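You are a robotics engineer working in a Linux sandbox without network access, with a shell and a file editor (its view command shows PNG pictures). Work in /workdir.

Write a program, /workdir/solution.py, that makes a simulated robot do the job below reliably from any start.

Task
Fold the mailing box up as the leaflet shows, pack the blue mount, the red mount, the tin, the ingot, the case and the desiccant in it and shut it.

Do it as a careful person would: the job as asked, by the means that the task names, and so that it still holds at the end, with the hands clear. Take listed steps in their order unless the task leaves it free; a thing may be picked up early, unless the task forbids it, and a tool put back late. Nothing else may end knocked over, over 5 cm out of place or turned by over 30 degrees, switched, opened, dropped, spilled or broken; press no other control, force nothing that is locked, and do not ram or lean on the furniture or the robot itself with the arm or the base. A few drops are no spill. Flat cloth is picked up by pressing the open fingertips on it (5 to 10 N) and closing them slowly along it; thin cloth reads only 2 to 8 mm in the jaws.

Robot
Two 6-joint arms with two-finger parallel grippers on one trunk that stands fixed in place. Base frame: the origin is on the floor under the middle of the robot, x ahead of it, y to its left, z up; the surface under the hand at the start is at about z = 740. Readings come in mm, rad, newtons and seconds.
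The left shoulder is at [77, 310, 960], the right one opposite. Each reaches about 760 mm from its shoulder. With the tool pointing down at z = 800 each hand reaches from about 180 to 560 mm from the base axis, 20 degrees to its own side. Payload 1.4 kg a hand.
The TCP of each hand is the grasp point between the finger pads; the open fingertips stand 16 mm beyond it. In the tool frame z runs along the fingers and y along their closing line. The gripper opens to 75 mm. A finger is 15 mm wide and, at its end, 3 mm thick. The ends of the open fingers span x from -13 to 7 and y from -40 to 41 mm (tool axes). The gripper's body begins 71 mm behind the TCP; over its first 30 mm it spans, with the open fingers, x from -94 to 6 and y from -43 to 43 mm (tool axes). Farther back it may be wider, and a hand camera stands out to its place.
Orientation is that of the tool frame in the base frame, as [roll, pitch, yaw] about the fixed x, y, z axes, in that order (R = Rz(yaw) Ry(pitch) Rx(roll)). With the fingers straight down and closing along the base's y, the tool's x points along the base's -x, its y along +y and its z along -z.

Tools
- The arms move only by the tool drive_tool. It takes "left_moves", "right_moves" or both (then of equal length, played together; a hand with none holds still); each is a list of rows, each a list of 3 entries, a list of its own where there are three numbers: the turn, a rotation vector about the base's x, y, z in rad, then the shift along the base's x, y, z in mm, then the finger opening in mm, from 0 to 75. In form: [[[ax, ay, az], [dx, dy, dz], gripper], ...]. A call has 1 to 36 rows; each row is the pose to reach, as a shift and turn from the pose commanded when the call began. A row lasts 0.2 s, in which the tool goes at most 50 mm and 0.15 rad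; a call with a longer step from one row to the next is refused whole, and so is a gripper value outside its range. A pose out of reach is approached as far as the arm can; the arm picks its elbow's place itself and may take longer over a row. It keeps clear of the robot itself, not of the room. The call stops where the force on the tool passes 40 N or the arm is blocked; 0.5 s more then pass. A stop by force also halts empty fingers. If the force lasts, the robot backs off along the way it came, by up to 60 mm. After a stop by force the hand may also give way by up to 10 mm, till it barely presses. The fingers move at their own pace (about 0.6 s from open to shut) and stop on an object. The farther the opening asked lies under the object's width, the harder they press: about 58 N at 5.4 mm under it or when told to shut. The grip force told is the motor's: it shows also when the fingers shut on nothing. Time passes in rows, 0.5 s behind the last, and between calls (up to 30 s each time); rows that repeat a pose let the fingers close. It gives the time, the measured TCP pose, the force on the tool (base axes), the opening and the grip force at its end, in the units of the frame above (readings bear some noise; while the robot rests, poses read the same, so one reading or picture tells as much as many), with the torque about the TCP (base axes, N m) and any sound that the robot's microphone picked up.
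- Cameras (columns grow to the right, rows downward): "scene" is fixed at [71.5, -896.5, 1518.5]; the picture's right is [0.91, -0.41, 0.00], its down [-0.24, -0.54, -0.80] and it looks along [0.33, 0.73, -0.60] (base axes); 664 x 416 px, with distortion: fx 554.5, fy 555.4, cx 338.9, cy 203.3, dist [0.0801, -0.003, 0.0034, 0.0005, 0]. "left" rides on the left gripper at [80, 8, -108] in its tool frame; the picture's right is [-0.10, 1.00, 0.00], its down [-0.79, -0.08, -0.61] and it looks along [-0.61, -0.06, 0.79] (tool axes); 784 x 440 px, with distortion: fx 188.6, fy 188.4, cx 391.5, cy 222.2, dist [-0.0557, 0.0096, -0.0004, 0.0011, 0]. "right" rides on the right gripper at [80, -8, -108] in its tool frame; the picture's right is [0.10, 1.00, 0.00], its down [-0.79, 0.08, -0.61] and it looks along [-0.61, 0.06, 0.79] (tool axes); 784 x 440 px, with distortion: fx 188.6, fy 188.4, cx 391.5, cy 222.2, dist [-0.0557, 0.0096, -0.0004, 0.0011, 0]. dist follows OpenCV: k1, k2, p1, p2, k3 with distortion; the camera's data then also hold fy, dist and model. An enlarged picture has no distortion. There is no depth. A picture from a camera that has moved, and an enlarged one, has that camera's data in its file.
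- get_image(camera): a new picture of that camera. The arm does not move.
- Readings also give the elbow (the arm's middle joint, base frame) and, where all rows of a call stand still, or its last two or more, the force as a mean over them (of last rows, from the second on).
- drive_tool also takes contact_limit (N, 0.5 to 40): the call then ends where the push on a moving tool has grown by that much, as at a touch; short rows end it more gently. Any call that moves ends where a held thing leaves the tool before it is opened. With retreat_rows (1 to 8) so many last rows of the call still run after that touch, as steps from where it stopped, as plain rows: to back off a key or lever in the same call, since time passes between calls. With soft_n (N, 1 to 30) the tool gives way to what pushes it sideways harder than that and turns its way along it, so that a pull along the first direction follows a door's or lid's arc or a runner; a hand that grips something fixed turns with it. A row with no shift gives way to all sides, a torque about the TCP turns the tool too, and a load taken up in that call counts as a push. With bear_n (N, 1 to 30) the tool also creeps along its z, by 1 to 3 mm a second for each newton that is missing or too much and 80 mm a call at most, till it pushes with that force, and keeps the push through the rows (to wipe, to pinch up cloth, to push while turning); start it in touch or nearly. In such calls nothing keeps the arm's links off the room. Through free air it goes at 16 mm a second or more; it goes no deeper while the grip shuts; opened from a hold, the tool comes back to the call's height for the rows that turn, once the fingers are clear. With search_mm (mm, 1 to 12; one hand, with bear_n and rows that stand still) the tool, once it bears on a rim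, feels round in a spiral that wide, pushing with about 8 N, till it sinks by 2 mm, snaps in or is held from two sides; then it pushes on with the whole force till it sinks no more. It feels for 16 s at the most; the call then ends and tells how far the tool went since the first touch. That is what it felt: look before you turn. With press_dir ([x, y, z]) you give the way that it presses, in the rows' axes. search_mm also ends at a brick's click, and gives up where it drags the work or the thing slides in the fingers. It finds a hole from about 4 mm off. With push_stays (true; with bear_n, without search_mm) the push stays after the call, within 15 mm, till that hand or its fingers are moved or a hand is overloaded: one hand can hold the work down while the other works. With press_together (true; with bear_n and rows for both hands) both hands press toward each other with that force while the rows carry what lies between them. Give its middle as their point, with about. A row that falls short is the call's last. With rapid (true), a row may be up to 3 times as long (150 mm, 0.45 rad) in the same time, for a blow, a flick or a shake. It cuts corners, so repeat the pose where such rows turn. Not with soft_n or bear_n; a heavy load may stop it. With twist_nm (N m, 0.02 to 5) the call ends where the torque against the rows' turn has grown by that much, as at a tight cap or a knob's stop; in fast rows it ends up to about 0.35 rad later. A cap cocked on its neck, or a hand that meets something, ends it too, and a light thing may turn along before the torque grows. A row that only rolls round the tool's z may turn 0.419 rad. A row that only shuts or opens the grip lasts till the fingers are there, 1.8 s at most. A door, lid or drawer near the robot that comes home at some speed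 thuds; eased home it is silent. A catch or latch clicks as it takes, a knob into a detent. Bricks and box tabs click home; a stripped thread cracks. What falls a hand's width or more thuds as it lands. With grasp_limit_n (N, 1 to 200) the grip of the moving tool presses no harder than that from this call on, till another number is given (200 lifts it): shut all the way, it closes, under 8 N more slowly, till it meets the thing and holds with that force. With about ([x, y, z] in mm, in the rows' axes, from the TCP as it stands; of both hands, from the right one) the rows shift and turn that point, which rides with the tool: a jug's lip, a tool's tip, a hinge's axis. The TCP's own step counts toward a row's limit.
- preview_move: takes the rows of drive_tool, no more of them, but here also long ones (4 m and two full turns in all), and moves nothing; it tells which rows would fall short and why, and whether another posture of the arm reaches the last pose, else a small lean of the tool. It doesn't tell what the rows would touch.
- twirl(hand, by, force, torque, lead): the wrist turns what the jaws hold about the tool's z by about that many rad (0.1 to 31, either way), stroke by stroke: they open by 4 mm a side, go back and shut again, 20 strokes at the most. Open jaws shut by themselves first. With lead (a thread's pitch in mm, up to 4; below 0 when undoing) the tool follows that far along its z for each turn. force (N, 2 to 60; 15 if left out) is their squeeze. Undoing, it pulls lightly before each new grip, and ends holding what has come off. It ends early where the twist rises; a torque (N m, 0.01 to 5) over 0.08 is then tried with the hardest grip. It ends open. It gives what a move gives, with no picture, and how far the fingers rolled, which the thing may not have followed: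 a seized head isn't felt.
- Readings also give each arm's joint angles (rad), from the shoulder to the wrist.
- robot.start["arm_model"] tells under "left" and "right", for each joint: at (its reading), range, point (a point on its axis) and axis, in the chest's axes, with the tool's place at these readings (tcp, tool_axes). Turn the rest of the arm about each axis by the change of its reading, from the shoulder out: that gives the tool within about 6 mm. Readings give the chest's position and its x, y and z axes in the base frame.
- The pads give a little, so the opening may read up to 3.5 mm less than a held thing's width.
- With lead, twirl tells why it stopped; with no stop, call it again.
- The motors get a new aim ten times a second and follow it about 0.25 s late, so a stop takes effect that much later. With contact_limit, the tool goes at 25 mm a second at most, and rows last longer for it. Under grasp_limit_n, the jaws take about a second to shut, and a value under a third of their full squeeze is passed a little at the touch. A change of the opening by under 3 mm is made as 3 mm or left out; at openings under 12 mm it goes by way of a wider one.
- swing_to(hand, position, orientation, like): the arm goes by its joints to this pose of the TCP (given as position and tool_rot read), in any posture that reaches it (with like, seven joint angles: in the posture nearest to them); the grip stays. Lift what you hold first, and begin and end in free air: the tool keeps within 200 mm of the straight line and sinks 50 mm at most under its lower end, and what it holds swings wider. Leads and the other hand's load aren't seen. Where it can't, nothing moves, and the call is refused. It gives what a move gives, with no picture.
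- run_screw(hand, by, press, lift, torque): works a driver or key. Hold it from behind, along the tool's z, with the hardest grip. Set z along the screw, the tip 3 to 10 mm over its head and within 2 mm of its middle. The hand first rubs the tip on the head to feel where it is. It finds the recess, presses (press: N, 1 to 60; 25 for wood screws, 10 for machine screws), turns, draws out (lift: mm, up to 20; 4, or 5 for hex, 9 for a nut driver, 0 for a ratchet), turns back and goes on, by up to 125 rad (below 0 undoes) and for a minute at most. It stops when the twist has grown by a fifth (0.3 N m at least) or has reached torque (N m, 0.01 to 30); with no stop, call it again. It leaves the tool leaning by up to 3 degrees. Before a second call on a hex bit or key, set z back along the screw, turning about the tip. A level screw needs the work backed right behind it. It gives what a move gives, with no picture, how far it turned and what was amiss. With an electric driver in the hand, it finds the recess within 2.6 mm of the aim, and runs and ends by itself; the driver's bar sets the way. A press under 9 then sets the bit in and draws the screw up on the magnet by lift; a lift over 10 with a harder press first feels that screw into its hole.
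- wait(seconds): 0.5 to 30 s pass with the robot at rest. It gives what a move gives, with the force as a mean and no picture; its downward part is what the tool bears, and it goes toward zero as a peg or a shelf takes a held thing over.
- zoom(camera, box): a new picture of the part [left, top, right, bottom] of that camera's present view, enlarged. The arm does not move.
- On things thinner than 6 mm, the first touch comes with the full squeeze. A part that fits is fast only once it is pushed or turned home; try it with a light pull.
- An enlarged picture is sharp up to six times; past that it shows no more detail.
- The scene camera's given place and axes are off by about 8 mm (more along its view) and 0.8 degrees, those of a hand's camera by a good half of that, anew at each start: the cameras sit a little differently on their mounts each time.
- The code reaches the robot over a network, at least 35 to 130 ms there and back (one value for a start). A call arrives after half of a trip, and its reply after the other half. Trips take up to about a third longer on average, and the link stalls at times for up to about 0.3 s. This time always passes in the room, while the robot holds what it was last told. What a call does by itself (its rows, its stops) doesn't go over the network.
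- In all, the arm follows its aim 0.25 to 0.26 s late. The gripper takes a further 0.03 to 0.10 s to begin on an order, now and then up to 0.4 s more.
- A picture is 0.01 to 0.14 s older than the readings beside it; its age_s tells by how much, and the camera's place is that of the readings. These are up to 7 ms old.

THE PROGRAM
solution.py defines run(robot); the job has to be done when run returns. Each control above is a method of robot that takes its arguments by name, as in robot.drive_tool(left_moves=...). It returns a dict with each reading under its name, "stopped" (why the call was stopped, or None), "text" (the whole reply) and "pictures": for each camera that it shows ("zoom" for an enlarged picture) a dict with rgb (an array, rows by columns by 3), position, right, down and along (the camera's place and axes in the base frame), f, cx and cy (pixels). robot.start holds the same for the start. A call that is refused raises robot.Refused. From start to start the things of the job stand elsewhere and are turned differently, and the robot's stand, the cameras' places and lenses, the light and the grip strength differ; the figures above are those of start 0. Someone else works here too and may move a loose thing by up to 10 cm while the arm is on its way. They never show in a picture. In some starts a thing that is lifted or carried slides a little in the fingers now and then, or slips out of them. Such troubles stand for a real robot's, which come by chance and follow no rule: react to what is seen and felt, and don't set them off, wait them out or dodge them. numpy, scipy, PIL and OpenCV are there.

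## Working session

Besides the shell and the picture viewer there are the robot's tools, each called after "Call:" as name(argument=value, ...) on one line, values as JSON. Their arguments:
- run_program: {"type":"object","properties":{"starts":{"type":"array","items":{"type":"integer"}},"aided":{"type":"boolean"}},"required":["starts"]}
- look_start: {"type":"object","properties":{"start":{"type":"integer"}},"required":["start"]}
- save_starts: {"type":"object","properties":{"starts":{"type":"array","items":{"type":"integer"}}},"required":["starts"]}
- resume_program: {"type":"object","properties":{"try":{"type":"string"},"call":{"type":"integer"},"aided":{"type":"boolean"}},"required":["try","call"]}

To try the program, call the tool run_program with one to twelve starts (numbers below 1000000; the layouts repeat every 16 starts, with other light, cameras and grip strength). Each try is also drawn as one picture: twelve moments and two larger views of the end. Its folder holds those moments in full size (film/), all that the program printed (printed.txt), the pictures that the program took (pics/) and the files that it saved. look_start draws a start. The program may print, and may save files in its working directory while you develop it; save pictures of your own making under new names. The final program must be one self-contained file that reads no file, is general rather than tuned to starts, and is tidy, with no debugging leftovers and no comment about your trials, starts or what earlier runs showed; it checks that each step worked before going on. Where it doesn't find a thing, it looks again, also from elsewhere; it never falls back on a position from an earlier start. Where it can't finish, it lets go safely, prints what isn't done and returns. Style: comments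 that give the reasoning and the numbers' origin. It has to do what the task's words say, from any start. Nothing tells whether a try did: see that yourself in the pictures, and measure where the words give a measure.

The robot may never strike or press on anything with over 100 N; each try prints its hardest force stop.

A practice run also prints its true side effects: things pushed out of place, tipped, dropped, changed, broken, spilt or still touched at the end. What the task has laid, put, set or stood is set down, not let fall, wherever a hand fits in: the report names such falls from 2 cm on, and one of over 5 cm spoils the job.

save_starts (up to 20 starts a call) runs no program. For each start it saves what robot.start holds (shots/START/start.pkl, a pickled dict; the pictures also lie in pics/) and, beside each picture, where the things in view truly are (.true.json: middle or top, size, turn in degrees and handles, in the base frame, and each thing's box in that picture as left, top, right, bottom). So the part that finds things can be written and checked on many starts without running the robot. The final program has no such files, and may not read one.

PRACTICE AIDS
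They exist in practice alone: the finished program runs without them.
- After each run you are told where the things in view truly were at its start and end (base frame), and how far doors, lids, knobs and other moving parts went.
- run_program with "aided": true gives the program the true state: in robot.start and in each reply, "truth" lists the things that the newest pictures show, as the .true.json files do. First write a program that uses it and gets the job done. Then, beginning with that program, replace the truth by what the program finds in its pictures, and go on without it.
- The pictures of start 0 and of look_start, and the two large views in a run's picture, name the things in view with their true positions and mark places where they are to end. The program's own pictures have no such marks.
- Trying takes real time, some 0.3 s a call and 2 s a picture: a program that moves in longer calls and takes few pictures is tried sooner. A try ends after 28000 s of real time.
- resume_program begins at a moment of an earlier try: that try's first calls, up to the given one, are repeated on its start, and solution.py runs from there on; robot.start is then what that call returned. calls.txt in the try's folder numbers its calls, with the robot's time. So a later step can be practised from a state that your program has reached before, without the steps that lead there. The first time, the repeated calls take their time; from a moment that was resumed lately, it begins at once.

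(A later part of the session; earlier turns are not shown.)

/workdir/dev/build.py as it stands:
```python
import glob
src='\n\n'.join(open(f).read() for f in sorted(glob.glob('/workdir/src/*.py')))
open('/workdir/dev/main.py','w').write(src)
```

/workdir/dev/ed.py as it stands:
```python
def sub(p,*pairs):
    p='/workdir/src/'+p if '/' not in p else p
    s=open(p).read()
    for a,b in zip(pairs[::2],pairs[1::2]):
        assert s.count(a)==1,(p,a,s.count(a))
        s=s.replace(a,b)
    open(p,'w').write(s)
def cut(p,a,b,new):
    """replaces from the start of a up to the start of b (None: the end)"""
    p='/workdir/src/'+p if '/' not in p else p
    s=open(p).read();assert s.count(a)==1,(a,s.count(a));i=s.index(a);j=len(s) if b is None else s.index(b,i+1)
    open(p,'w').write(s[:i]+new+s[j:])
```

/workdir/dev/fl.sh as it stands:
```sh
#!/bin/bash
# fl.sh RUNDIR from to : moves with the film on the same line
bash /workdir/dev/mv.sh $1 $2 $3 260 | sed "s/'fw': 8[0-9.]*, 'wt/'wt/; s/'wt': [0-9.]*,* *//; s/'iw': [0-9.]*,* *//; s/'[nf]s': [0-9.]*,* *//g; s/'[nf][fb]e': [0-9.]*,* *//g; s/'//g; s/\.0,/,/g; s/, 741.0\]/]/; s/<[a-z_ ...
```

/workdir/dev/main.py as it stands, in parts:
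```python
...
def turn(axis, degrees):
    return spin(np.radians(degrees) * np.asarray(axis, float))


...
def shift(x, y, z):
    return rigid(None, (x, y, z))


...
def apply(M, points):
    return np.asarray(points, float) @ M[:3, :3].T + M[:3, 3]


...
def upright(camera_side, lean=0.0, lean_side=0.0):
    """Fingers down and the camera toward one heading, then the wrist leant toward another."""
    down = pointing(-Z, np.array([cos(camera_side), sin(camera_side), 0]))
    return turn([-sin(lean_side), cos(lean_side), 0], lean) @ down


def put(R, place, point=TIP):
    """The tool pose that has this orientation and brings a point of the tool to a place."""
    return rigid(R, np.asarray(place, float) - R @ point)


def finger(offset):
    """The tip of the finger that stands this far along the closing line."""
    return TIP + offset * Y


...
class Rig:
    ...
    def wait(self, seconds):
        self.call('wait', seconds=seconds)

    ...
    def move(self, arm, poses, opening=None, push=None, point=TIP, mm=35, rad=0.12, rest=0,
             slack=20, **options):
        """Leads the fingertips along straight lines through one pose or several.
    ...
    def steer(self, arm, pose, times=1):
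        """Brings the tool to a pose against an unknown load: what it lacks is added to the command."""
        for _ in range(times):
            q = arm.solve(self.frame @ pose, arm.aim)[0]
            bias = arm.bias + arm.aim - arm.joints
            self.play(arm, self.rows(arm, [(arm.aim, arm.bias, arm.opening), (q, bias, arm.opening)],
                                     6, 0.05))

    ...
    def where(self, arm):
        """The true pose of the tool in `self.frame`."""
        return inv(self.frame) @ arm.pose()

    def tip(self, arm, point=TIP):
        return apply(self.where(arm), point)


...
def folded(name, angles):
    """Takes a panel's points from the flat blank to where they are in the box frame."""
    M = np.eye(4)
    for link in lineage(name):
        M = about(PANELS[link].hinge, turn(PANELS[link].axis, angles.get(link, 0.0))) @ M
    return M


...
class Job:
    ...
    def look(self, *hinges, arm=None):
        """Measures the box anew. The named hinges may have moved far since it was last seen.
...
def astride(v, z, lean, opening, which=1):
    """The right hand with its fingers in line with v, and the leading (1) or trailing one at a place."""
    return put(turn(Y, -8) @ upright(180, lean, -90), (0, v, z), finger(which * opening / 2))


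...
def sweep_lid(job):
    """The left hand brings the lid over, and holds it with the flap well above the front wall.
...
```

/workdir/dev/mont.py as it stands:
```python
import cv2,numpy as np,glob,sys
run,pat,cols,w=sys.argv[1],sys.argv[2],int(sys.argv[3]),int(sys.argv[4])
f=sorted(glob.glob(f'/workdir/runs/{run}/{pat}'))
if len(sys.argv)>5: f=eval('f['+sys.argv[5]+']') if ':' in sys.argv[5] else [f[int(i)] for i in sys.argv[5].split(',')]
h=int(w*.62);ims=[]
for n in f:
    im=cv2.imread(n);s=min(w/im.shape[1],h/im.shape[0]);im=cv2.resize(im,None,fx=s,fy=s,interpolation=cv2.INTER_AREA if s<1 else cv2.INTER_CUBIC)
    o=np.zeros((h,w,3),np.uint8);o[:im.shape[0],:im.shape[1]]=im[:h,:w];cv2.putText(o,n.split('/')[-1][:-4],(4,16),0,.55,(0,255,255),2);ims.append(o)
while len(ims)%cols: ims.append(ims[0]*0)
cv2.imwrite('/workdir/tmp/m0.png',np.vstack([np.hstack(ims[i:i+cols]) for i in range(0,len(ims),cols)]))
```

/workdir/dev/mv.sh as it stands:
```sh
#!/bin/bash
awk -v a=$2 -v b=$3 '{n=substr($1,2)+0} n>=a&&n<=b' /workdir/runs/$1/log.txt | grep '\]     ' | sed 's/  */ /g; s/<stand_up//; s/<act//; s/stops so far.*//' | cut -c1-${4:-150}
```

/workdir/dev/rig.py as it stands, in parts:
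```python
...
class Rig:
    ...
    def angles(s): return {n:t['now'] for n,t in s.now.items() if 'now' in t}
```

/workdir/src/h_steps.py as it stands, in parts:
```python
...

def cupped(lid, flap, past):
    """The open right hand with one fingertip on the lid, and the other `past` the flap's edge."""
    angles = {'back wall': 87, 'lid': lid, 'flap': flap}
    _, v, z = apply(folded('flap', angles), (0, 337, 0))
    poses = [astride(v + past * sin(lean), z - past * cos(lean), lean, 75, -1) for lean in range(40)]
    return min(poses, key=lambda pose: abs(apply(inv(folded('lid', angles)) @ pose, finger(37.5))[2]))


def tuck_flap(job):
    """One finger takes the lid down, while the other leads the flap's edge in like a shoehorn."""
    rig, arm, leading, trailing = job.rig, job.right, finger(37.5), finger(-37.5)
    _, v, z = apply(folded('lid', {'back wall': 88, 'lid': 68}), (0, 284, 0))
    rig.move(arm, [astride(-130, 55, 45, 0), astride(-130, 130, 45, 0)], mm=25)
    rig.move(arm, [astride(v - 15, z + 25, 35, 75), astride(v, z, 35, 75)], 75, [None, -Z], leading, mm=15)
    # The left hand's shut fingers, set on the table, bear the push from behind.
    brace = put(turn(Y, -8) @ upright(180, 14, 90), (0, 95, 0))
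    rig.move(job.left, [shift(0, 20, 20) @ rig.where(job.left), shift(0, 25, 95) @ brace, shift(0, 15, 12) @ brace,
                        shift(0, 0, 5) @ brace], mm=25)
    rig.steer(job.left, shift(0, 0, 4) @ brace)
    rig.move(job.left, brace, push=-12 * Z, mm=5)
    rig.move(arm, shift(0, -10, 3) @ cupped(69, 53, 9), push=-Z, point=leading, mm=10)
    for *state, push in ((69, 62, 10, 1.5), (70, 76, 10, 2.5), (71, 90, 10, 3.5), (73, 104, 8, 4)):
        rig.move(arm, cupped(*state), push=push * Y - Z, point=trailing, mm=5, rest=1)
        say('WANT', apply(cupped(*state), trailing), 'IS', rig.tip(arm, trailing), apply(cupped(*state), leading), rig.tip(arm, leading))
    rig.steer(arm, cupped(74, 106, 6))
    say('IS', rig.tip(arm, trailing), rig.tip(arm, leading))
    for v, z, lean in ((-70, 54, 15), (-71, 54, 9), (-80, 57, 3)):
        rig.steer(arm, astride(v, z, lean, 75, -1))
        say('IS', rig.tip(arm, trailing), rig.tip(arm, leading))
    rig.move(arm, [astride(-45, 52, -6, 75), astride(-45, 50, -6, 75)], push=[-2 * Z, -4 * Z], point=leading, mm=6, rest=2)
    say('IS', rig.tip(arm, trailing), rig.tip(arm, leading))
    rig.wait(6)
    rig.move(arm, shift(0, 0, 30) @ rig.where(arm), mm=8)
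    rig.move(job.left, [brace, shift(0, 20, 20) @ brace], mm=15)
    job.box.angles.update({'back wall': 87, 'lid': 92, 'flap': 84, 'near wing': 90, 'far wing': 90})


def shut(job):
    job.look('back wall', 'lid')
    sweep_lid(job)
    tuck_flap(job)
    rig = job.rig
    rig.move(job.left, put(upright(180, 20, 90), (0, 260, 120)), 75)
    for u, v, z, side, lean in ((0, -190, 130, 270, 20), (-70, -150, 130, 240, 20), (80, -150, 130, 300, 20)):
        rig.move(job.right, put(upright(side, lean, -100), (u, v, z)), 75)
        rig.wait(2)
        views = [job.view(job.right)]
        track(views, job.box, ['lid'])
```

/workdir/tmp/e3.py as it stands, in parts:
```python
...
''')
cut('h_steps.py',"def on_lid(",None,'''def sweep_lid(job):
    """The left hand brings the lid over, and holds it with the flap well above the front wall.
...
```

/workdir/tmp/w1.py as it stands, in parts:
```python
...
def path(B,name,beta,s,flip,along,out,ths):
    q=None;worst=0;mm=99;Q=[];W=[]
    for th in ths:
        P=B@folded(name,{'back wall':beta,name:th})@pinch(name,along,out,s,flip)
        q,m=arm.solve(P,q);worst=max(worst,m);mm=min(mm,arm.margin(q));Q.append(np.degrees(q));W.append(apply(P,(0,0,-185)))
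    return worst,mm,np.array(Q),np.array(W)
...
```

```bash
cd /workdir && bash dev/fl.sh 084_start0 855 960; grep -E 'WANT|IS \[|LOOK' runs/084_start0/log.txt | cut -c1-220; python3 dev/mont.py 084_start0 'pics/*zoom.png' 4 460 -16:
```

```text
[855] sweep_lid:1753 r tip [ 4.4 -118.1 166. ] lag [ 4.4 -1.6 1. ] o 0.0 F [7.2, 0.8, -0.5]
[856] sweep_lid:1753 r tip [ 1.7 -117.1 34.4] lag [ 1.7 -0.6 4.4] o 0.0 F [-2.4, -0.9, 2.9]
[857] sweep_lid:1754 r tip [ 0.6 -92.1 28. ] lag [ 0.6 -0.6 3. ] o 0.0 F [-4.6, -2.4, 1.5]
[858] sweep_lid:1755 l tip [-16.6 271.8 162.2] lag [ 0. -2.8 -2.7] o 75.0 F [7.9, 6.4, 0.2]
[859] sweep_lid:1755 l tip [-16.3 273.4 148.9] lag [ 0.4 -1.2 1.3] o 75.0 F [-3.9, -2.9, 0.7]
[860] sweep_lid:1757 l tip [ -4.5 51.5 198.8] lag [-1.2 6.3 -1.4] o 75.0 F [-4, 2.1, -0.8]
[861] sweep_lid:1758 l tip [ -3. -42.2 153.8] lag [-0.1 7.6 -0.2] o 75.0 F [5.6, -2.6, 3.7]
[862] sweep_lid:1759 l tip [-1.8 -5.2 95.5] lag [-1.8 -3.4 2.7] o 0.0 F [0.4, -0.9, 5.7]
[863] tuck_flap:1775 r tip [ 0.4 -127.6 126.8] lag [ 0.4 2.4 -3.2] o 0.0 F [-1.2, 1, -4.4] {bw: 90.5, l: 65.6, f: 52.5, nw: 90.0} [401, 45] 1.0
[866] tuck_flap:1776 r tip [ 3.9 -82.7 92. ] lag [ 0.9 -4.1 1.8] o 74.8 F [-2.4, -1.4, 3.0] {bw: 90.5, l: 66.4, f: 52.5, nw: 90.0} [401, 45] 1.0
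[869] tuck_flap:1779 l tip [-2.6 93.6 4.9] lag [-2.6 -1.4 -0.1] o 0.0 F [-4.4, 0.8, 2.7] {bw: 90.5, l: 66.4, f: 52.5, } [401, 45] 1.0
[872] tuck_flap:1781 l tip [ 0.9 94. 5. ] lag [ 0.9 -1. 1. ] o 0.0 F [-1.1, 1, 0.5] {bw: 90.5, l: 66.4, f: 52.5, } [401, 45] 1.0
[875] tuck_flap:1782 l tip [-0.6 96.6 0.4] lag [-0.5 1.6 0.4] o 0.0 F [0.3, 0.2, 12.8] {bw: 90.5, l: 66.4, f: 52.5, } [401, 45] 1.0
[878] tuck_flap:1783 r tip [ 0.3 -69.2 98.1] lag [ 1. -2.3 1.1] o 74.8 F [-7.6, -5.7, 0.5] {bw: 90.1, l: 67, f: 52.5, } [401, 45] 1.0
[881] tuck_flap:1785 r tip [ 1. -48.8 93.8] lag [2. 4.5 3.4] o 75.0 F [1.2, 0.3, 1.2] {bw: 88, l: 66.4, f: 53.3, } [401, 45] 1.0
[884] tuck_flap:1785 r tip [ -0.3 -43.7 88.5] lag [1.1 3.7 5.5] o 75.0 F [0.7, -1.4, 2.6] {bw: 88, l: 67.4, f: 61.9, } [401, 45] 1.0
[887] tuck_flap:1785 r tip [ -1.1 -32.6 83.9] lag [0.6 7.2 6.9] o 74.8 F [0.3, -2.4, 2.5] {bw: 88, l: 66.5, f: 83.2, } [401, 45] 1.0
[890] tuck_flap:1785 r tip [ 0.8 -25.1 80.4] lag [ 2.4 6.8 10.6] o 75.0 F [-3.9, -4.5, 2.5] {bw: 87.9, l: 66.2, f: 97.5, } [401, 45] 1.0
[893] tuck_flap:1787 r tip [ 0.4 -22.4 76.7] lag [2. 9. 7.9] o 75.0 F [0, -3.8, 7.0] {bw: 87.9, l: 66.7, f: 102.2, } [401, 45] 1.0
[896] tuck_flap:1790 r tip [ 0.1 -23.3 76.3] lag [ 1.4 10.5 12.7] o 75.0 F [-2.3, -6, 7.7] {bw: 87.9, l: 66.5, f: 102.1, } [401, 45] 1.0
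[899] tuck_flap:1790 r tip [ 1.3 -33.9 51.1] lag [ 2.1 0. -8.7] o 75.0 F [-1.5, -3, 6.7] {bw: 87.7, l: 87.9, f: 94.9, } [401, 45] 1.0
[902] tuck_flap:1790 r tip [ 1.1 -35.8 55.7] lag [ 1.4 6.7 -3.3] o 74.8 F [-2.6, -2.7, 0.5] {bw: 87.4, l: 88.3, f: 90.2, } [401, 45] 1.0
[905] tuck_flap:1792 r tip [ -0.5 -76.5 51.6] lag [ 0. 5.8 -2.3] o 74.8 F [-0.5, 0.2, 1.6] {bw: 88.2, f: 86.6, } [401, 45] 1.0
[909] tuck_flap:1795 r tip [ -2.3 -77.8 76.8] lag [-1.2 -0.4 -3.5] o 74.8 F [-1.4, -1.1, -1.1] {bw: 87.5, f: 85.6, } [401, 45] 1.0
[912] tuck_flap:1796 l tip [ -0.9 113.9 16.4] lag [-0.9 -1.1 -3.5] o 0.0 F [-1.4, -1.3, -2.3] {bw: 87.5, f: 85.6, } [401, 45] 1.0
[915] shut:1805 l tip [ 0.6 257.5 117.7] lag [ 0.6 -2.5 -2.2] o 75.0 F [5.9, 0.1, 0.1]
[916] shut:1807 r tip [ -0.5 -190.5 128. ] lag [-0.5 -0.5 -2. ] o 74.8 F [4.9, 3.3, -0.8]
[919] shut:1807 r tip [ -69.7 -150.3 130.2] lag [ 0.3 -0.3 0.2] o 74.8 F [8.9, 2.8, 0.1]
[922] shut:1807 r tip [ 79.1 -149.1 131.3] lag [-0.9 0.9 1.3] o 74.8 F [-8.2, -1.6, -1.8]
[854 1429s] LOOK look:912<shut True [401.7  43.2   0.9] moved [ 1.4 -3.7  0.1] err [ 0.7 -1.8 -0.1] ev [651.6 729. ] {'back wall': (25, 28.9), 'lid': (3, -1.3), 'near back ear': (81, 84.4), 'far back ear': (92, 84.0)} 3.
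[883 1466s] WANT [  0.  -90.   82.7] IS [  2.1 -85.3  85.4] [ -2.2 -16.6  98.1] [ -0.2 -12.2 102.2]
[886 1468s] WANT [  0.  -83.4  72.8] IS [  1.1 -79.5  77.6] [ -2.9 -11.3  93.2] [-1.7 -7.8 99.3]
[889 1469s] WANT [  0.  -75.2  64.9] IS [  0.8 -67.6  70.7] [-3.4 -4.3 89.1] [-3.   2.5 97.1]
[892 1471s] WANT [  0.  -67.5  58.4] IS [  2.5 -60.2  67.3] [-3.2  3.8 81.3] [-0.9 10.  93.5]
[895 1472s] IS [  2.3 -57.6  64. ] [-1.5 12.9 89.4]
[898 1473s] IS [  1.9 -58.8  64.5] [-1.7 12.3 88.1]
[901 1475s] IS [  2.3 -71.1  46.1] [ 0.4  3.2 56.1]
[904 1476s] IS [  1.8 -73.3  53.2] [ 0.4  1.6 58.2]
[907 1479s] IS [  -0.8 -113.9   54.8] [ -0.2 -39.1  48.3]
[918 1497s] LOOK shut:1810 True [403.5  49.8   1. ] moved [1.8 6.6 0. ] err [ 2.5  4.8 -0. ] ev [186. 244.] {'lid': (93, 94.2), 'near back ear': (81, 89.4), 'far back ear': (92, 89.4)} 0.5s
[921 1502s] LOOK shut:1810 False [403.5  49.8   1. ] moved [0. 0. 0.] err [ 2.5  4.8 -0. ] ev [137.1 194. ] {'lid': (93, 94.2)} 1.1s
[924 1508s] LOOK shut:1810 True [405.   48.6   1.5] moved [ 1.5 -1.2  0.5] err [4.  3.6 0.5] ev [161.5 201. ] {'lid': (94, 94.2)} 0.6s
```

View /workdir/tmp/m0.png

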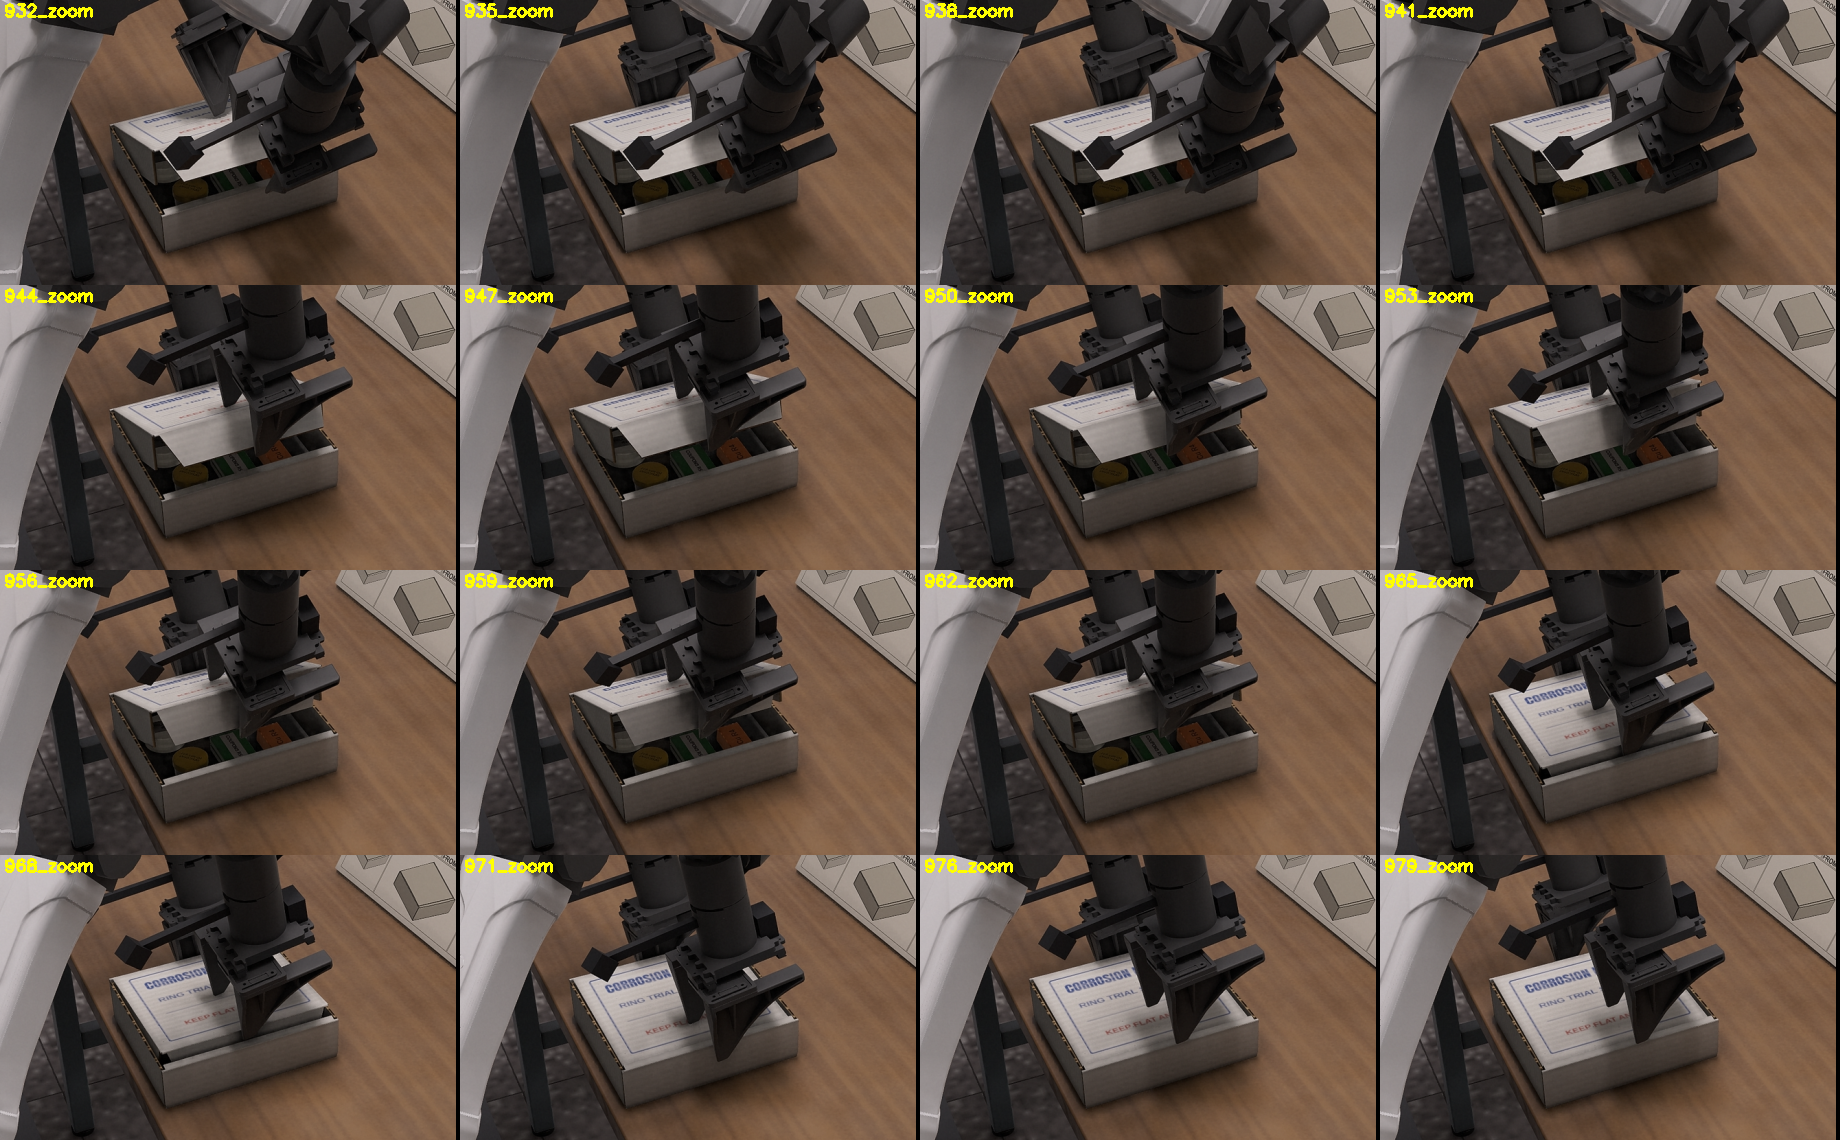

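```bash
cd /workdir && awk '/^8(66|78|81|84|87|90|93|96|99) |^902 /{p=1} /^[0-9]+ (zoom|get_image)/{p=0} p' runs/084_start0/full.txt | grep -E '^[0-9]+ |right_(contact|torque|position|tool|joint)' | cut -c1-170; python3 dev/mont.py 084_start0 'pics/*right.png' 3 640 -14:-8
```

```text
866 drive_tool [397.1  49.7 842.2] [404.  -51.1 835.5] [ 24.2  26.6 112.4  13.   63.6  24.8] t: 1456.3
right_position: [406.0, -51.8, 841.2]
right_tool_rot: [2.562, 0.079, 3.121]
right_contact_force: [-2.4, -1.4, 3.0]
right_torque: [-0.04, 0.1, 0.04]
right_joint angles: [0.393, 0.586, 0.0, 1.749, 0.482, 1.075, 0.475]
869 drive_tool [397.7 139.4 759.6] [404.  -51.1 835.5] [ 18.3  37.3 109.6  21.2  78.2  17. ] t: 1459.5
right_position: [405.9, -51.4, 841.4]
right_tool_rot: [2.56, 0.079, 3.121]
right_contact_force: [-1.1, -0.7, 1.9]
right_torque: [-0.02, 0.06, 0.03]
right_joint angles: [0.394, 0.586, 0.0, 1.749, 0.482, 1.075, 0.476]
872 drive_tool [400.2 140.8 758.6] [404.  -51.1 835.5] [ 18.   37.5 109.5  20.8  78.3  17.1] t: 1460.3
right_position: [405.9, -51.4, 841.3]
right_tool_rot: [2.56, 0.079, 3.121]
right_contact_force: [-0.4, -1.2, 0.9]
right_torque: [-0.01, 0.05, 0.03]
right_joint angles: [0.394, 0.586, 0.0, 1.749, 0.48, 1.075, 0.476]
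875 drive_tool [375.4 157.3 729.2] [404.  -51.1 835.5] [ 18.3  41.1 111.4  21.   81.5  16.3] t: 1462.4
right_position: [405.8, -51.4, 841.3]
right_tool_rot: [2.56, 0.079, 3.121]
right_contact_force: [-0.1, -1.0, 2.7]
right_torque: [0.0, 0.04, 0.0]
right_joint angles: [0.394, 0.586, 0.0, 1.749, 0.48, 1.075, 0.476]
878 drive_tool [375.4 157.3 729.2] [399.6 -35.  849. ] [ 18.3  41.1 111.4  21.   81.5  16.3] t: 1464.0
right_position: [401.6, -34.6, 853.4]
right_tool_rot: [3.033, 0.104, 3.117]
right_contact_force: [-7.6, -5.7, 0.5]
right_torque: [0.17, -0.06, 0.09]
right_joint angles: [0.592, 0.695, 0.0, 1.386, 0.915, 1.543, 0.613]
881 drive_tool [375.4 157.3 729.2] [400.6 -11.9 844.9] [ 18.3  41.1 111.4  21.   81.5  16.3] t: 1466.1
right_position: [401.6, -14.8, 848.4]
right_tool_rot: [2.943, 0.105, 3.115]
right_contact_force: [1.2, 0.3, 1.2]
right_torque: [0.03, 0.08, -0.04]
right_joint angles: [0.6, 0.698, 0.0, 1.414, 0.829, 1.471, 0.627]
884 drive_tool [375.4 157.3 729.2] [400.7  -1.2 839.3] [ 18.3  41.1 111.4  21.   81.5  16.3] t: 1467.6
right_position: [401.4, -12.3, 842.1]
right_tool_rot: [2.876, 0.094, 3.108]
right_contact_force: [0.7, -1.4, 2.6]
right_torque: [-0.03, 0.08, -0.06]
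right_joint angles: [0.583, 0.688, 0.0, 1.47, 0.752, 1.408, 0.623]
887 drive_tool [375.4 157.3 729.2] [400.7  11.1 835.6] [ 18.3  41.1 111.4  21.   81.5  16.3] t: 1469.3
right_position: [401.0, -1.7, 836.6]
right_tool_rot: [2.806, 0.093, 3.112]
right_contact_force: [0.3, -2.4, 2.5]
right_torque: [-0.13, 0.06, -0.04]
right_joint angles: [0.583, 0.689, 0.0, 1.508, 0.674, 1.351, 0.627]
890 drive_tool [375.4 157.3 729.2] [401.1  22.7 830.1] [ 18.3  41.1 111.4  21.   81.5  16.3] t: 1470.8
right_position: [400.7, 7.5, 833.5]
right_tool_rot: [2.812, 0.089, 3.114]
right_contact_force: [-3.9, -4.5, 2.5]
right_torque: [-0.01, 0.11, -0.03]
right_joint angles: [0.6, 0.717, 0.0, 1.473, 0.682, 1.358, 0.644]
893 drive_tool [375.4 157.3 729.2] [398.6  17.  818.6] [ 18.3  41.1 111.4  21.   81.5  16.3] t: 1472.1
right_position: [400.7, 10.1, 829.5]
right_tool_rot: [2.822, 0.099, 3.115]
right_contact_force: [0.0, -3.8, 7.0]
right_torque: [0.22, 0.15, 0.0]
right_joint angles: [0.611, 0.724, 0.0, 1.473, 0.672, 1.374, 0.648]
896 drive_tool [375.4 157.3 729.2] [396.8   6.4 806.3] [ 18.3  41.1 111.4  21.   81.5  16.3] t: 1473.4
right_position: [401.0, 9.4, 830.5]
right_tool_rot: [2.847, 0.094, 3.117]
right_contact_force: [-2.3, -6.0, 7.7]
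right_torque: [0.68, 0.15, 0.04]
right_joint angles: [0.616, 0.738, 0.0, 1.442, 0.71, 1.391, 0.648]
899 drive_tool [375.4 157.3 729.2] [395.7  -3.  792.7] [ 18.3  41.1 111.4  21.   81.5  16.3] t: 1474.9
right_position: [401.2, 1.9, 807.1]
right_tool_rot: [3.037, 0.124, 3.122]
right_contact_force: [-1.5, -3.0, 6.7]
right_torque: [0.25, 0.11, -0.08]
right_joint angles: [0.661, 0.826, 0.0, 1.349, 0.806, 1.566, 0.675]
902 drive_tool [375.4 157.3 729.2] [394.9 -10.6 801.9] [ 18.3  41.1 111.4  21.   81.5  16.3] t: 1476.0
right_position: [401.2, -0.7, 810.9]
right_tool_rot: [3.107, 0.124, 3.126]
right_contact_force: [-2.6, -2.7, 0.5]
right_torque: [0.21, -0.02, 0.01]
right_joint angles: [0.679, 0.853, 0.0, 1.272, 0.897, 1.623, 0.689]
905 drive_tool [375.4 157.3 729.2] [396.9 -49.6 799.9] [ 18.3  41.1 111.4  21.   81.5  16.3] t: 1479.0
right_position: [401.4, -40.3, 808.4]
right_tool_rot: [-3.019, 0.12, 3.121]
right_contact_force: [-0.5, 0.2, 1.6]
right_torque: [0.1, -0.01, -0.03]
right_joint angles: [0.653, 0.86, 0.0, 1.276, 0.988, 1.74, 0.679]
908 wait [375.4 157.3 729.2] [396.9 -49.6 799.9] [ 18.3  41.1 111.4  21.   81.5  16.3] t: 1485.7
right_position: [401.3, -40.6, 808.0]
right_tool_rot: [-3.019, 0.119, 3.121]
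right_contact_force: [-0.9, 0.4, 1.1]
right_torque: [0.12, 0.0, -0.01]
right_joint angles: [0.653, 0.862, 0.0, 1.278, 0.988, 1.742, 0.679]
909 drive_tool [375.4 157.3 729.2] [400.5 -40.5 837.4] [ 18.3  41.1 111.4  21.   81.5  16.3] t: 1487.8
right_position: [399.3, -41.1, 833.7]
right_tool_rot: [-3.011, 0.112, 3.124]
right_contact_force: [-1.4, -1.1, -1.1]
right_torque: [0.05, -0.05, -0.02]
right_joint angles: [0.654, 0.831, 0.0, 1.225, 1.079, 1.742, 0.677]
912 drive_tool [397.9 159.8 774.6] [400.5 -40.5 837.4] [ 15.3  34.3 110.5  23.9  77.6  14.1] t: 1489.6
right_position: [399.4, -41.2, 833.7]
right_tool_rot: [-3.011, 0.112, 3.124]
right_contact_force: [1.3, -0.6, -0.1]
right_torque: [0.03, 0.0, 0.01]
right_joint angles: [0.654, 0.831, 0.0, 1.227, 1.079, 1.742, 0.677]
915 drive_tool [399.  308.7 874.5] [400.5 -40.5 837.4] [ -9.8  30.9  92.   60.9  69.7 -11.8] t: 1491.5
right_position: [399.5, -41.2, 833.8]
right_tool_rot: [-3.013, 0.112, 3.124]
right_contact_force: [0.9, 2.1, -0.7]
right_torque: [0.02, -0.02, 0.01]
right_joint angles: [0.654, 0.831, 0.0, 1.227, 1.079, 1.742, 0.677]
916 drive_tool [399.  308.7 874.5] [ 402.7 -161.2  881.9] [ -9.8  30.9  92.   60.9  69.7 -11.8] t: 1494.9
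right_position: [402.5, -162.5, 879.8]
right_tool_rot: [3.135, 0.304, -1.611]
right_contact_force: [4.9, 3.3, -0.8]
right_torque: [-0.13, 0.0, -0.06]
right_joint angles: [0.361, 0.384, 0.0, 1.747, 0.894, 1.288, -1.154]
917 wait [399.  308.7 874.5] [ 402.7 -161.2  881.9] [ -9.8  30.9  92.   60.9  69.7 -11.8] t: 1497.4
right_position: [402.5, -162.4, 879.7]
right_tool_rot: [3.135, 0.304, -1.611]
right_contact_force: [1.3, 1.1, -1.6]
right_torque: [-0.04, 0.02, -0.01]
right_joint angles: [0.361, 0.384, 0.0, 1.747, 0.894, 1.288, -1.155]
```

View /workdir/tmp/m0.png

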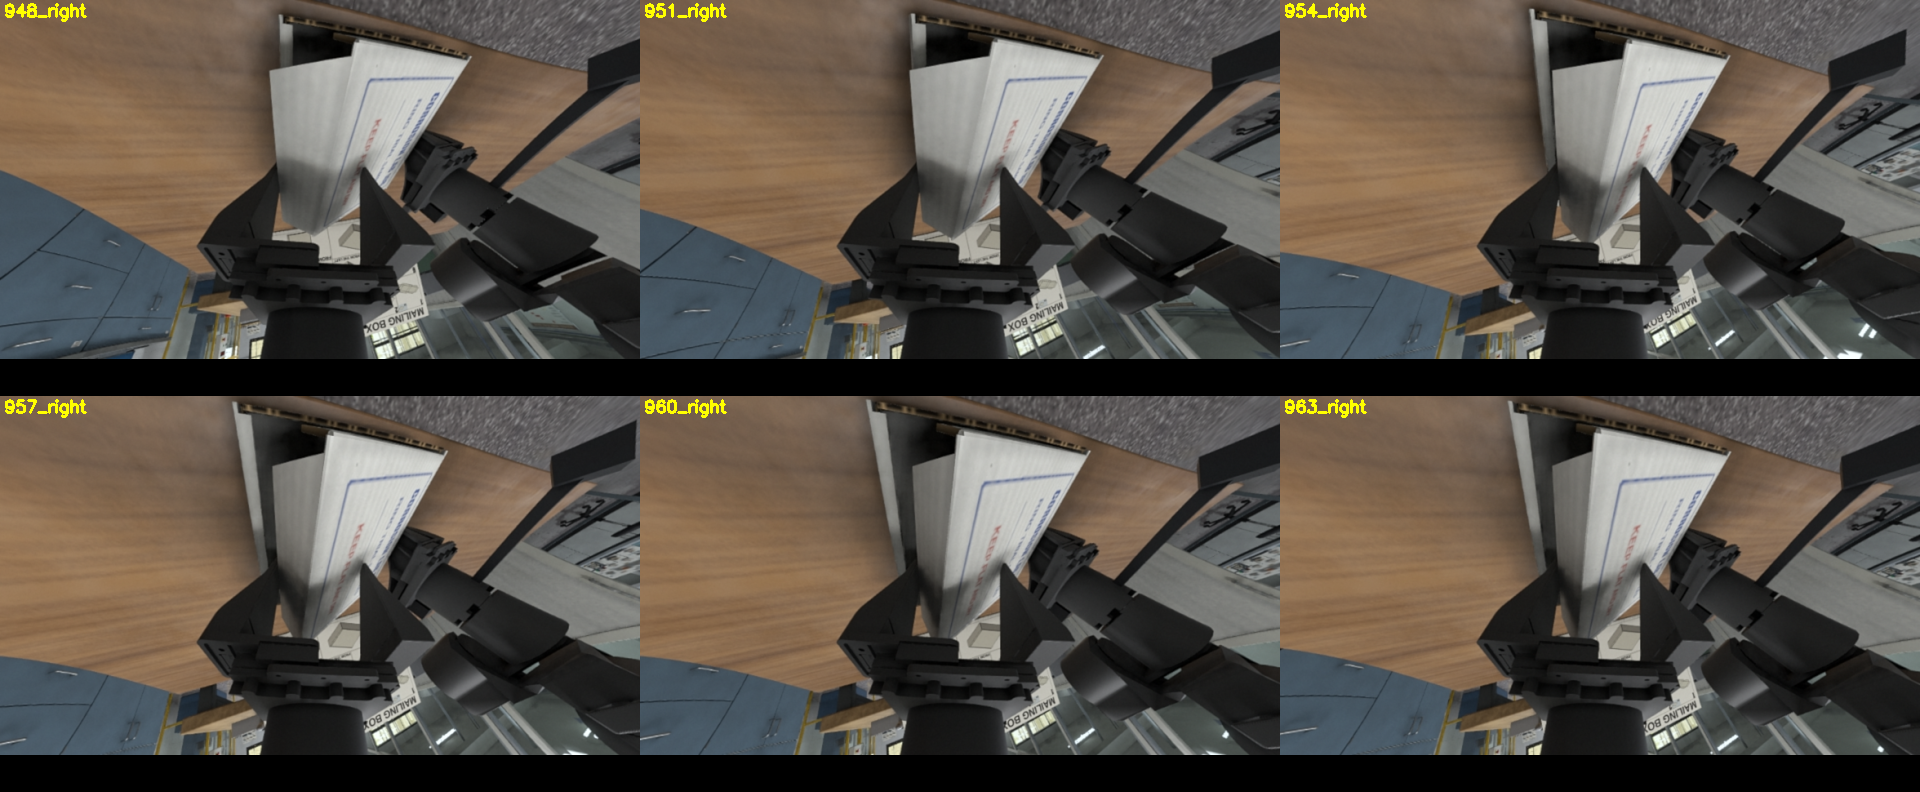

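```bash
cd /workdir && cp dev/cfg.py tmp/cfg_close.py && cat > dev/cfg.py <<'EOF'
import numpy as np
FILM=['probe']
TOL=8
NEXT='end'
CAMS=['left']
def steps(m,S,first):
    def prep(job):
        job.look('back wall','lid'); m.sweep_lid(job)
        job.rig.move(job.right,m.astride(-160,55,45,0))
    def probe(job):
        rig=job.rig
        def behind(wall,lid,out=139):
            place = m.apply(m.folded('lid', {'back wall': wall, 'lid': lid}), (0, 134.3 + out, 0))
            return m.put(m.turn(m.Y, -15) @ m.upright(180, 20, 90), place)
        rig.move(job.left,behind(88,45,139),mm=8)
        for a in list(range(52,95,4))+[70,60,50]+list(range(60,95,6)):
            rig.move(job.left,behind(88,a),mm=5,rest=1)
    return [prep,probe]
EOF
```

```text
(no output)
```

Call:
resume_program(try="081_start0", call=842, aided=true)

```text
start 0: the program ran to its end; ended at 1487 s after 85 calls; force stops 0; side effects: rt box lid is still touched; picture: runs/085_start0/film.png
truly, at the start (base frame, mm): mailing box middle [472.0, 135.0, 741.0], turned -4.0 degrees; blue mount middle [483.0, -168.0, 749.0], turned -172.0 degrees; mailing box inside top [472.0, 136.0, 743.0], turned -4.0 degrees; red mount middle [461.0, -232.0, 749.0], turned -87.0 degrees; tin middle [357.0, -108.0, 750.0], turned 60.0 degrees; ingot middle [621.0, -52.0, 748.0], turned 140.0 degrees; case middle [346.0, -244.0, 749.0], turned -65.0 degrees; desiccant middle [504.0, -103.0, 751.0], turned 147.0 degrees; mailing box left lid wing middle [376.0, 361.0, 741.0], turned to 0.0 degrees (shut 90.0, open 0.0); mailing box lid flap middle [493.0, 451.0, 741.0], turned to 0.0 degrees (shut 90.0, open 0.0); mailing box lid middle [486.0, 351.0, 741.0], turned to 0.0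 degrees (shut 90.0, open 0.0); mailing box left back ear middle [359.0, 253.0, 741.0], turned to 0.0 degrees (shut 90.0, open 0.0); mailing box inner wall middle [461.0, -30.0, 741.0], turned to 0.0 degrees (shut 90.0, open 0.0); mailing box left front ear middle [345.0, 30.0, 741.0], turned to -0.0 degrees (shut 90.0, open 0.0); mailing box wall top middle [463.0, -3.0, 741.0], turned to -0.0 degrees (shut 90.0, open 0.0); mailing box back wall middle [479.0, 245.0, 741.0], turned to -0.0 degrees (shut 90.0, open 0.0)
truly, at the end (base frame, mm): mailing box middle [401.0, 45.0, 741.0], turned 1.0 degrees; mailing box wall top middle [403.0, -38.0, 790.0], turned to 80.7 degrees (shut 90.0, open 0.0); mailing box lid flap middle [403.0, -47.0, 788.0], turned to 41.1 degrees (shut 90.0, open 0.0); mailing box inner wall middle [403.0, -35.0, 767.0], turned to 98.3 degrees (shut 90.0, open 0.0); mailing box lid middle [401.0, 50.0, 795.0], turned to 85.7 degrees (shut 90.0, open 0.0); mailing box front wall middle [403.0, -42.0, 766.0], turned to 89.5 degrees (shut 90.0, open 0.0); mailing box left front ear middle [335.0, -39.0, 766.0], turned to 89.6 degrees (shut 90.0, open 0.0); mailing box left lid wing middle [309.0, 44.0, 777.0], turned to 89.8 degrees (shut 90.0, open 0.0); mailing box right lid wing middle [494.0, 47.0, 777.0], turned to 88.3 degrees (shut 90.0, open 0.0); mailing box left side middle [305.0, 44.0, 766.0], turned to 89.7 degrees (shut 90.0, open 0.0); mailing box right side middle [498.0, 47.0, 766.0], turned to 89.0 degrees (shut 90.0, open 0.0); mailing box back wall middle [400.0, 132.0, 766.0], turned to 90.5 degrees (shut 90.0, open 0.0); leaflet middle [788.0, 120.0, 873.0], turned -84.0 degrees
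truly, parts that move: mailing box left lid wing turns from 90 (shut) to 0 (open) degrees: 0 at the start, 0 to 90 on the way, 89.8 at the end; mailing box lid flap turns from 90 (shut) to 0 (open) degrees: 0 at the start, 0 to 53 on the way, 41.1 at the end; mailing box lid turns from 90 (shut) to 0 (open) degrees: 0 at the start, -1.3 to 86.1 on the way, 85.7 at the end; mailing box left back ear turns from 90 (shut) to 0 (open) degrees: 0 at the start, 0 to 84.4 on the way, 84.4 at the end; mailing box inner wall turns from 90 (shut) to 0 (open) degrees: 0 at the start, 0 to 98.3 on the way, 98.3 at the end; mailing box left front ear turns from 90 (shut) to 0 (open) degrees: -0 at the start, -0 to 89.6 on the way, 89.6 at the end; mailing box wall top turns from 90 (shut) to 0 (open) degrees: -0 at the start, -0 to 80.7 on the way, 80.7 at the end; mailing box back wall turns from 90 (shut) to 0 (open) degrees: -0 at the start, -0 to 90.5 on the way, 90.5 at the end
```

```bash
cd /workdir && bash dev/fl.sh 085_start0 862 990; python3 dev/mont.py 085_start0 'pics/*zoom.png' 4 460 -21:-9
```

```text
[862] sweep_lid:1759 l tip [-2.6 -4.8 95. ] lag [-2.6 -3.1 2.2] o 0.0 F [6.4, -2, 1.1]
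[863] prep:9 r tip [ -0.1 -157.7 52.5] lag [-0.1 2.3 -2.5] o 0.0 F [-7.6, 2.6, 1.2]
[864] probe:15 l tip [ 0.7 -3.6 147.9] lag [ 0.7 1.9 -4. ] o 0.0 F [0.1, 2.6, -1.8] {bw: 86, l: 50.3, f: 52.5, nw: 90, } [401, 45] 1.0
[867] probe:17 l tip [ 0.4 -14. 140.7] lag [0.5 3.2 1.1] o 0.0 F [-2.1, 2.7, 0.2] {l: 52.8, f: 52.5, nw: 90, } [401, 45] 1.0
[870] probe:17 l tip [ 0.7 -20.4 134.9] lag [0.7 2.9 2.9] o 0.0 F [-0.6, 1.4, 0.5] {l: 54, f: 52.5, nw: 90, } [401, 45] 1.0
[873] probe:17 l tip [ 0.5 -26.8 127.9] lag [0.6 2. 3.8] o 0.0 F [0.2, 1.5, 1.0] {l: 57.2, f: 52.5, nw: 90, } [401, 45] 1.0
[876] probe:17 l tip [ 0.7 -30.6 119.4] lag [0.7 3.2 3.6] o 0.0 F [0.6, 0.7, 1.3] {l: 60.9, f: 52.5, nw: 90, } [401, 45] 1.0
[879] probe:17 l tip [ 1. -34.8 110.5] lag [1. 3.3 3.4] o 0.0 F [-0.4, 1, 1.6] {l: 64.8, f: 52.5, nw: 90, } [401, 45] 1.0
[882] probe:17 l tip [ 1.2 -39.4 101. ] lag [1.3 2.4 2.9] o 0.0 F [0.5, 0.7, 2.2] {l: 69.4, f: 52.5, nw: 90, } [401, 45] 1.0
[885] probe:17 l tip [ 1.8 -42.2 91.8] lag [1.8 2.7 2.9] o 0.0 F [-0.7, 1, 0.5] {l: 73.3, f: 52.5, nw: 90, } [401, 45] 1.0
[888] probe:17 l tip [ 2.1 -44.8 83.3] lag [2.1 2.6 3.8] o 0.0 F [0.8, 1.3, 1.5] {l: 77.3, f: 52.5, nw: 90, } [401, 45] 1.0
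[891] probe:17 l tip [ 2.1 -47.1 73.9] lag [2.2 2.1 3.9] o 0.0 F [0.4, 1.3, 1.5] {l: 81.3, f: 52.5, nw: 90, } [401, 45] 1.0
[894] probe:17 l tip [ 3.3 -47.8 65.7] lag [3.3 2.5 5.3] o 0.0 F [1.9, -0.7, 2.1] {l: 84.8, f: 47.9, nw: 90, } [401, 45] 1.0
[897] probe:17 l tip [ 3.7 -48. 61.8] lag [ 3.7 2.7 11.1] o 0.0 F [-1.9, 2.2, 5.6] {l: 86.1, f: 36.4, nw: 90, } [401, 45] 1.0
[900] probe:17 l tip [ -2.1 -40.8 97.7] lag [-2.1 -0.7 -4.9] o 0.0 F [2.5, -2.1, -0.3] {l: 75.5, f: 42.3, nw: 90, } [401, 45] 1.0
[903] probe:17 l tip [ -1.6 -31.2 119.6] lag [-1.6 -2.4 -4.5] o 0.0 F [7.2, -4.1, -1.9] {l: 68.6, f: 42.4, nw: 90, } [401, 45] 1.0
[906] probe:17 l tip [ -1. -15.8 139.5] lag [-1. -1.8 -3.8] o 0.0 F [6.8, -4.4, 0.0] {l: 61.4, f: 42.4, nw: 90, } [401, 45] 1.0
[909] probe:17 l tip [ -0.1 -27.2 126.2] lag [-0. 1.6 2.1] o 0.0 F [0.4, 1.1, 0.7] {l: 66.1, f: 42.4, nw: 89.8, } [401, 45] 1.0
[912] probe:17 l tip [ 0.2 -34.1 113.5] lag [0.2 1.9 2. ] o 0.0 F [-0.1, 1.3, 0.7] {l: 70.5, f: 42.4, nw: 89.8, } [401, 45] 1.0
[915] probe:17 l tip [ 1.2 -41.8 101.8] lag [1.2 0.1 3.7] o 0.0 F [-0.1, 0.6, 1.8] {l: 74.5, f: 42.4, nw: 89.8, } [401, 45] 1.0
[918] probe:17 l tip [ 2.1 -46.1 89.2] lag [2.1 0.2 4.9] o 0.0 F [1, -0.3, 2.2] {l: 78.8, f: 42.4, nw: 89.8, } [401, 45] 1.0
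[921] probe:17 l tip [ 2.5 -50. 75.3] lag [ 2.5 -0.9 5.3] o 0.0 F [0.4, 1.2, 2.4] {l: 82.7, f: 42.4, nw: 89.8, } [401, 45] 1.0
[924] probe:17 l tip [ 2. -53.1 63.2] lag [ 2. -2.5 7.7] o 0.0 F [-1.2, 1.2, 3.0] {l: 85.7, f: 41.1, nw: 89.8, } [401, 45] 1.0
```

```bash
cd /workdir && cp tmp/cfg_close.py dev/cfg.py && cat > tmp/e1.py <<'EOF'
import sys; sys.path.insert(0,'/workdir/dev')
from ed import *
cut('h_steps.py','def cupped(','def shut(job):','''def tuck_flap(job):
    """A fingertip folds the flap under and draws it down; the pad's friction is ample for that.

    The other finger hovers over the lid, which it would hold down if the first one slid.
    """
    rig, arm, leading, trailing = job.rig, job.right, finger(37.5), finger(-37.5)

    def on_flap(lid, flap, lean):
        _, v, z = apply(folded('flap', {'back wall': 88, 'lid': lid, 'flap': flap}), (0, 297.6 + 23, 0))
        return astride(v, z, lean, 75, -1)

    rig.move(arm, [astride(-140, 55, 45, 0), astride(-160, 140, 45, 0)], mm=25)
    rig.move(arm, [shift(0, -10, 22) @ on_flap(67, 53, 38), on_flap(67, 53, 38), on_flap(70, 56, 38)], 75,
             [None, None, -1.5 * Z], trailing, mm=12)
    say('IS', rig.tip(arm, trailing), rig.tip(arm, leading))
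    # The left hand's shut fingers, set on the table, bear the push from behind.
    brace = put(turn(Y, -8) @ upright(180, 14, 90), (0, 95, 0))
    rig.move(job.left, [shift(0, 20, 20) @ rig.where(job.left), shift(0, 25, 95) @ brace, shift(0, 15, 12) @ brace,
                        shift(0, 0, 5) @ brace], mm=25)
    rig.steer(job.left, shift(0, 0, 4) @ brace)
    rig.move(job.left, brace, push=-12 * Z, mm=5)
    for *state, push in ((70, 58, 18, 0.5), (70, 72, 18, 2), (71, 88, 18, 3.5), (73, 104, 17, 4.5)):
        rig.move(arm, on_flap(*state), push=push * Y - 1.5 * Z, point=trailing, mm=5, rest=1)
        say('WANT', apply(on_flap(*state), trailing), 'IS', rig.tip(arm, trailing), rig.tip(arm, leading))
    for v, z, lean in ((-66, 74, 17), (-67, 64, 17), (-69, 54, 15)):
        rig.steer(arm, astride(v, z, lean, 75, -1))
        say('IS', rig.tip(arm, trailing), rig.tip(arm, leading))
    rig.move(arm, astride(-85, 57, 9, 75, -1), mm=5)
    say('IS', rig.tip(arm, trailing), rig.tip(arm, leading))
    rig.move(arm, [astride(-45, 52, -6, 75), astride(-45, 50, -6, 75)], push=[-2 * Z, -4 * Z], point=leading, mm=6, rest=2)
    say('IS', rig.tip(arm, trailing), rig.tip(arm, leading))
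    rig.wait(6)
    rig.move(arm, shift(0, 0, 30) @ rig.where(arm), mm=8)
    rig.move(job.left, [brace, shift(0, 20, 20) @ brace], mm=15)
    job.box.angles.update({'back wall': 87, 'lid': 92, 'flap': 84, 'near wing': 90, 'far wing': 90})


''')
EOF
python3 tmp/e1.py && python3 dev/build.py
```

```text
(no output)
```

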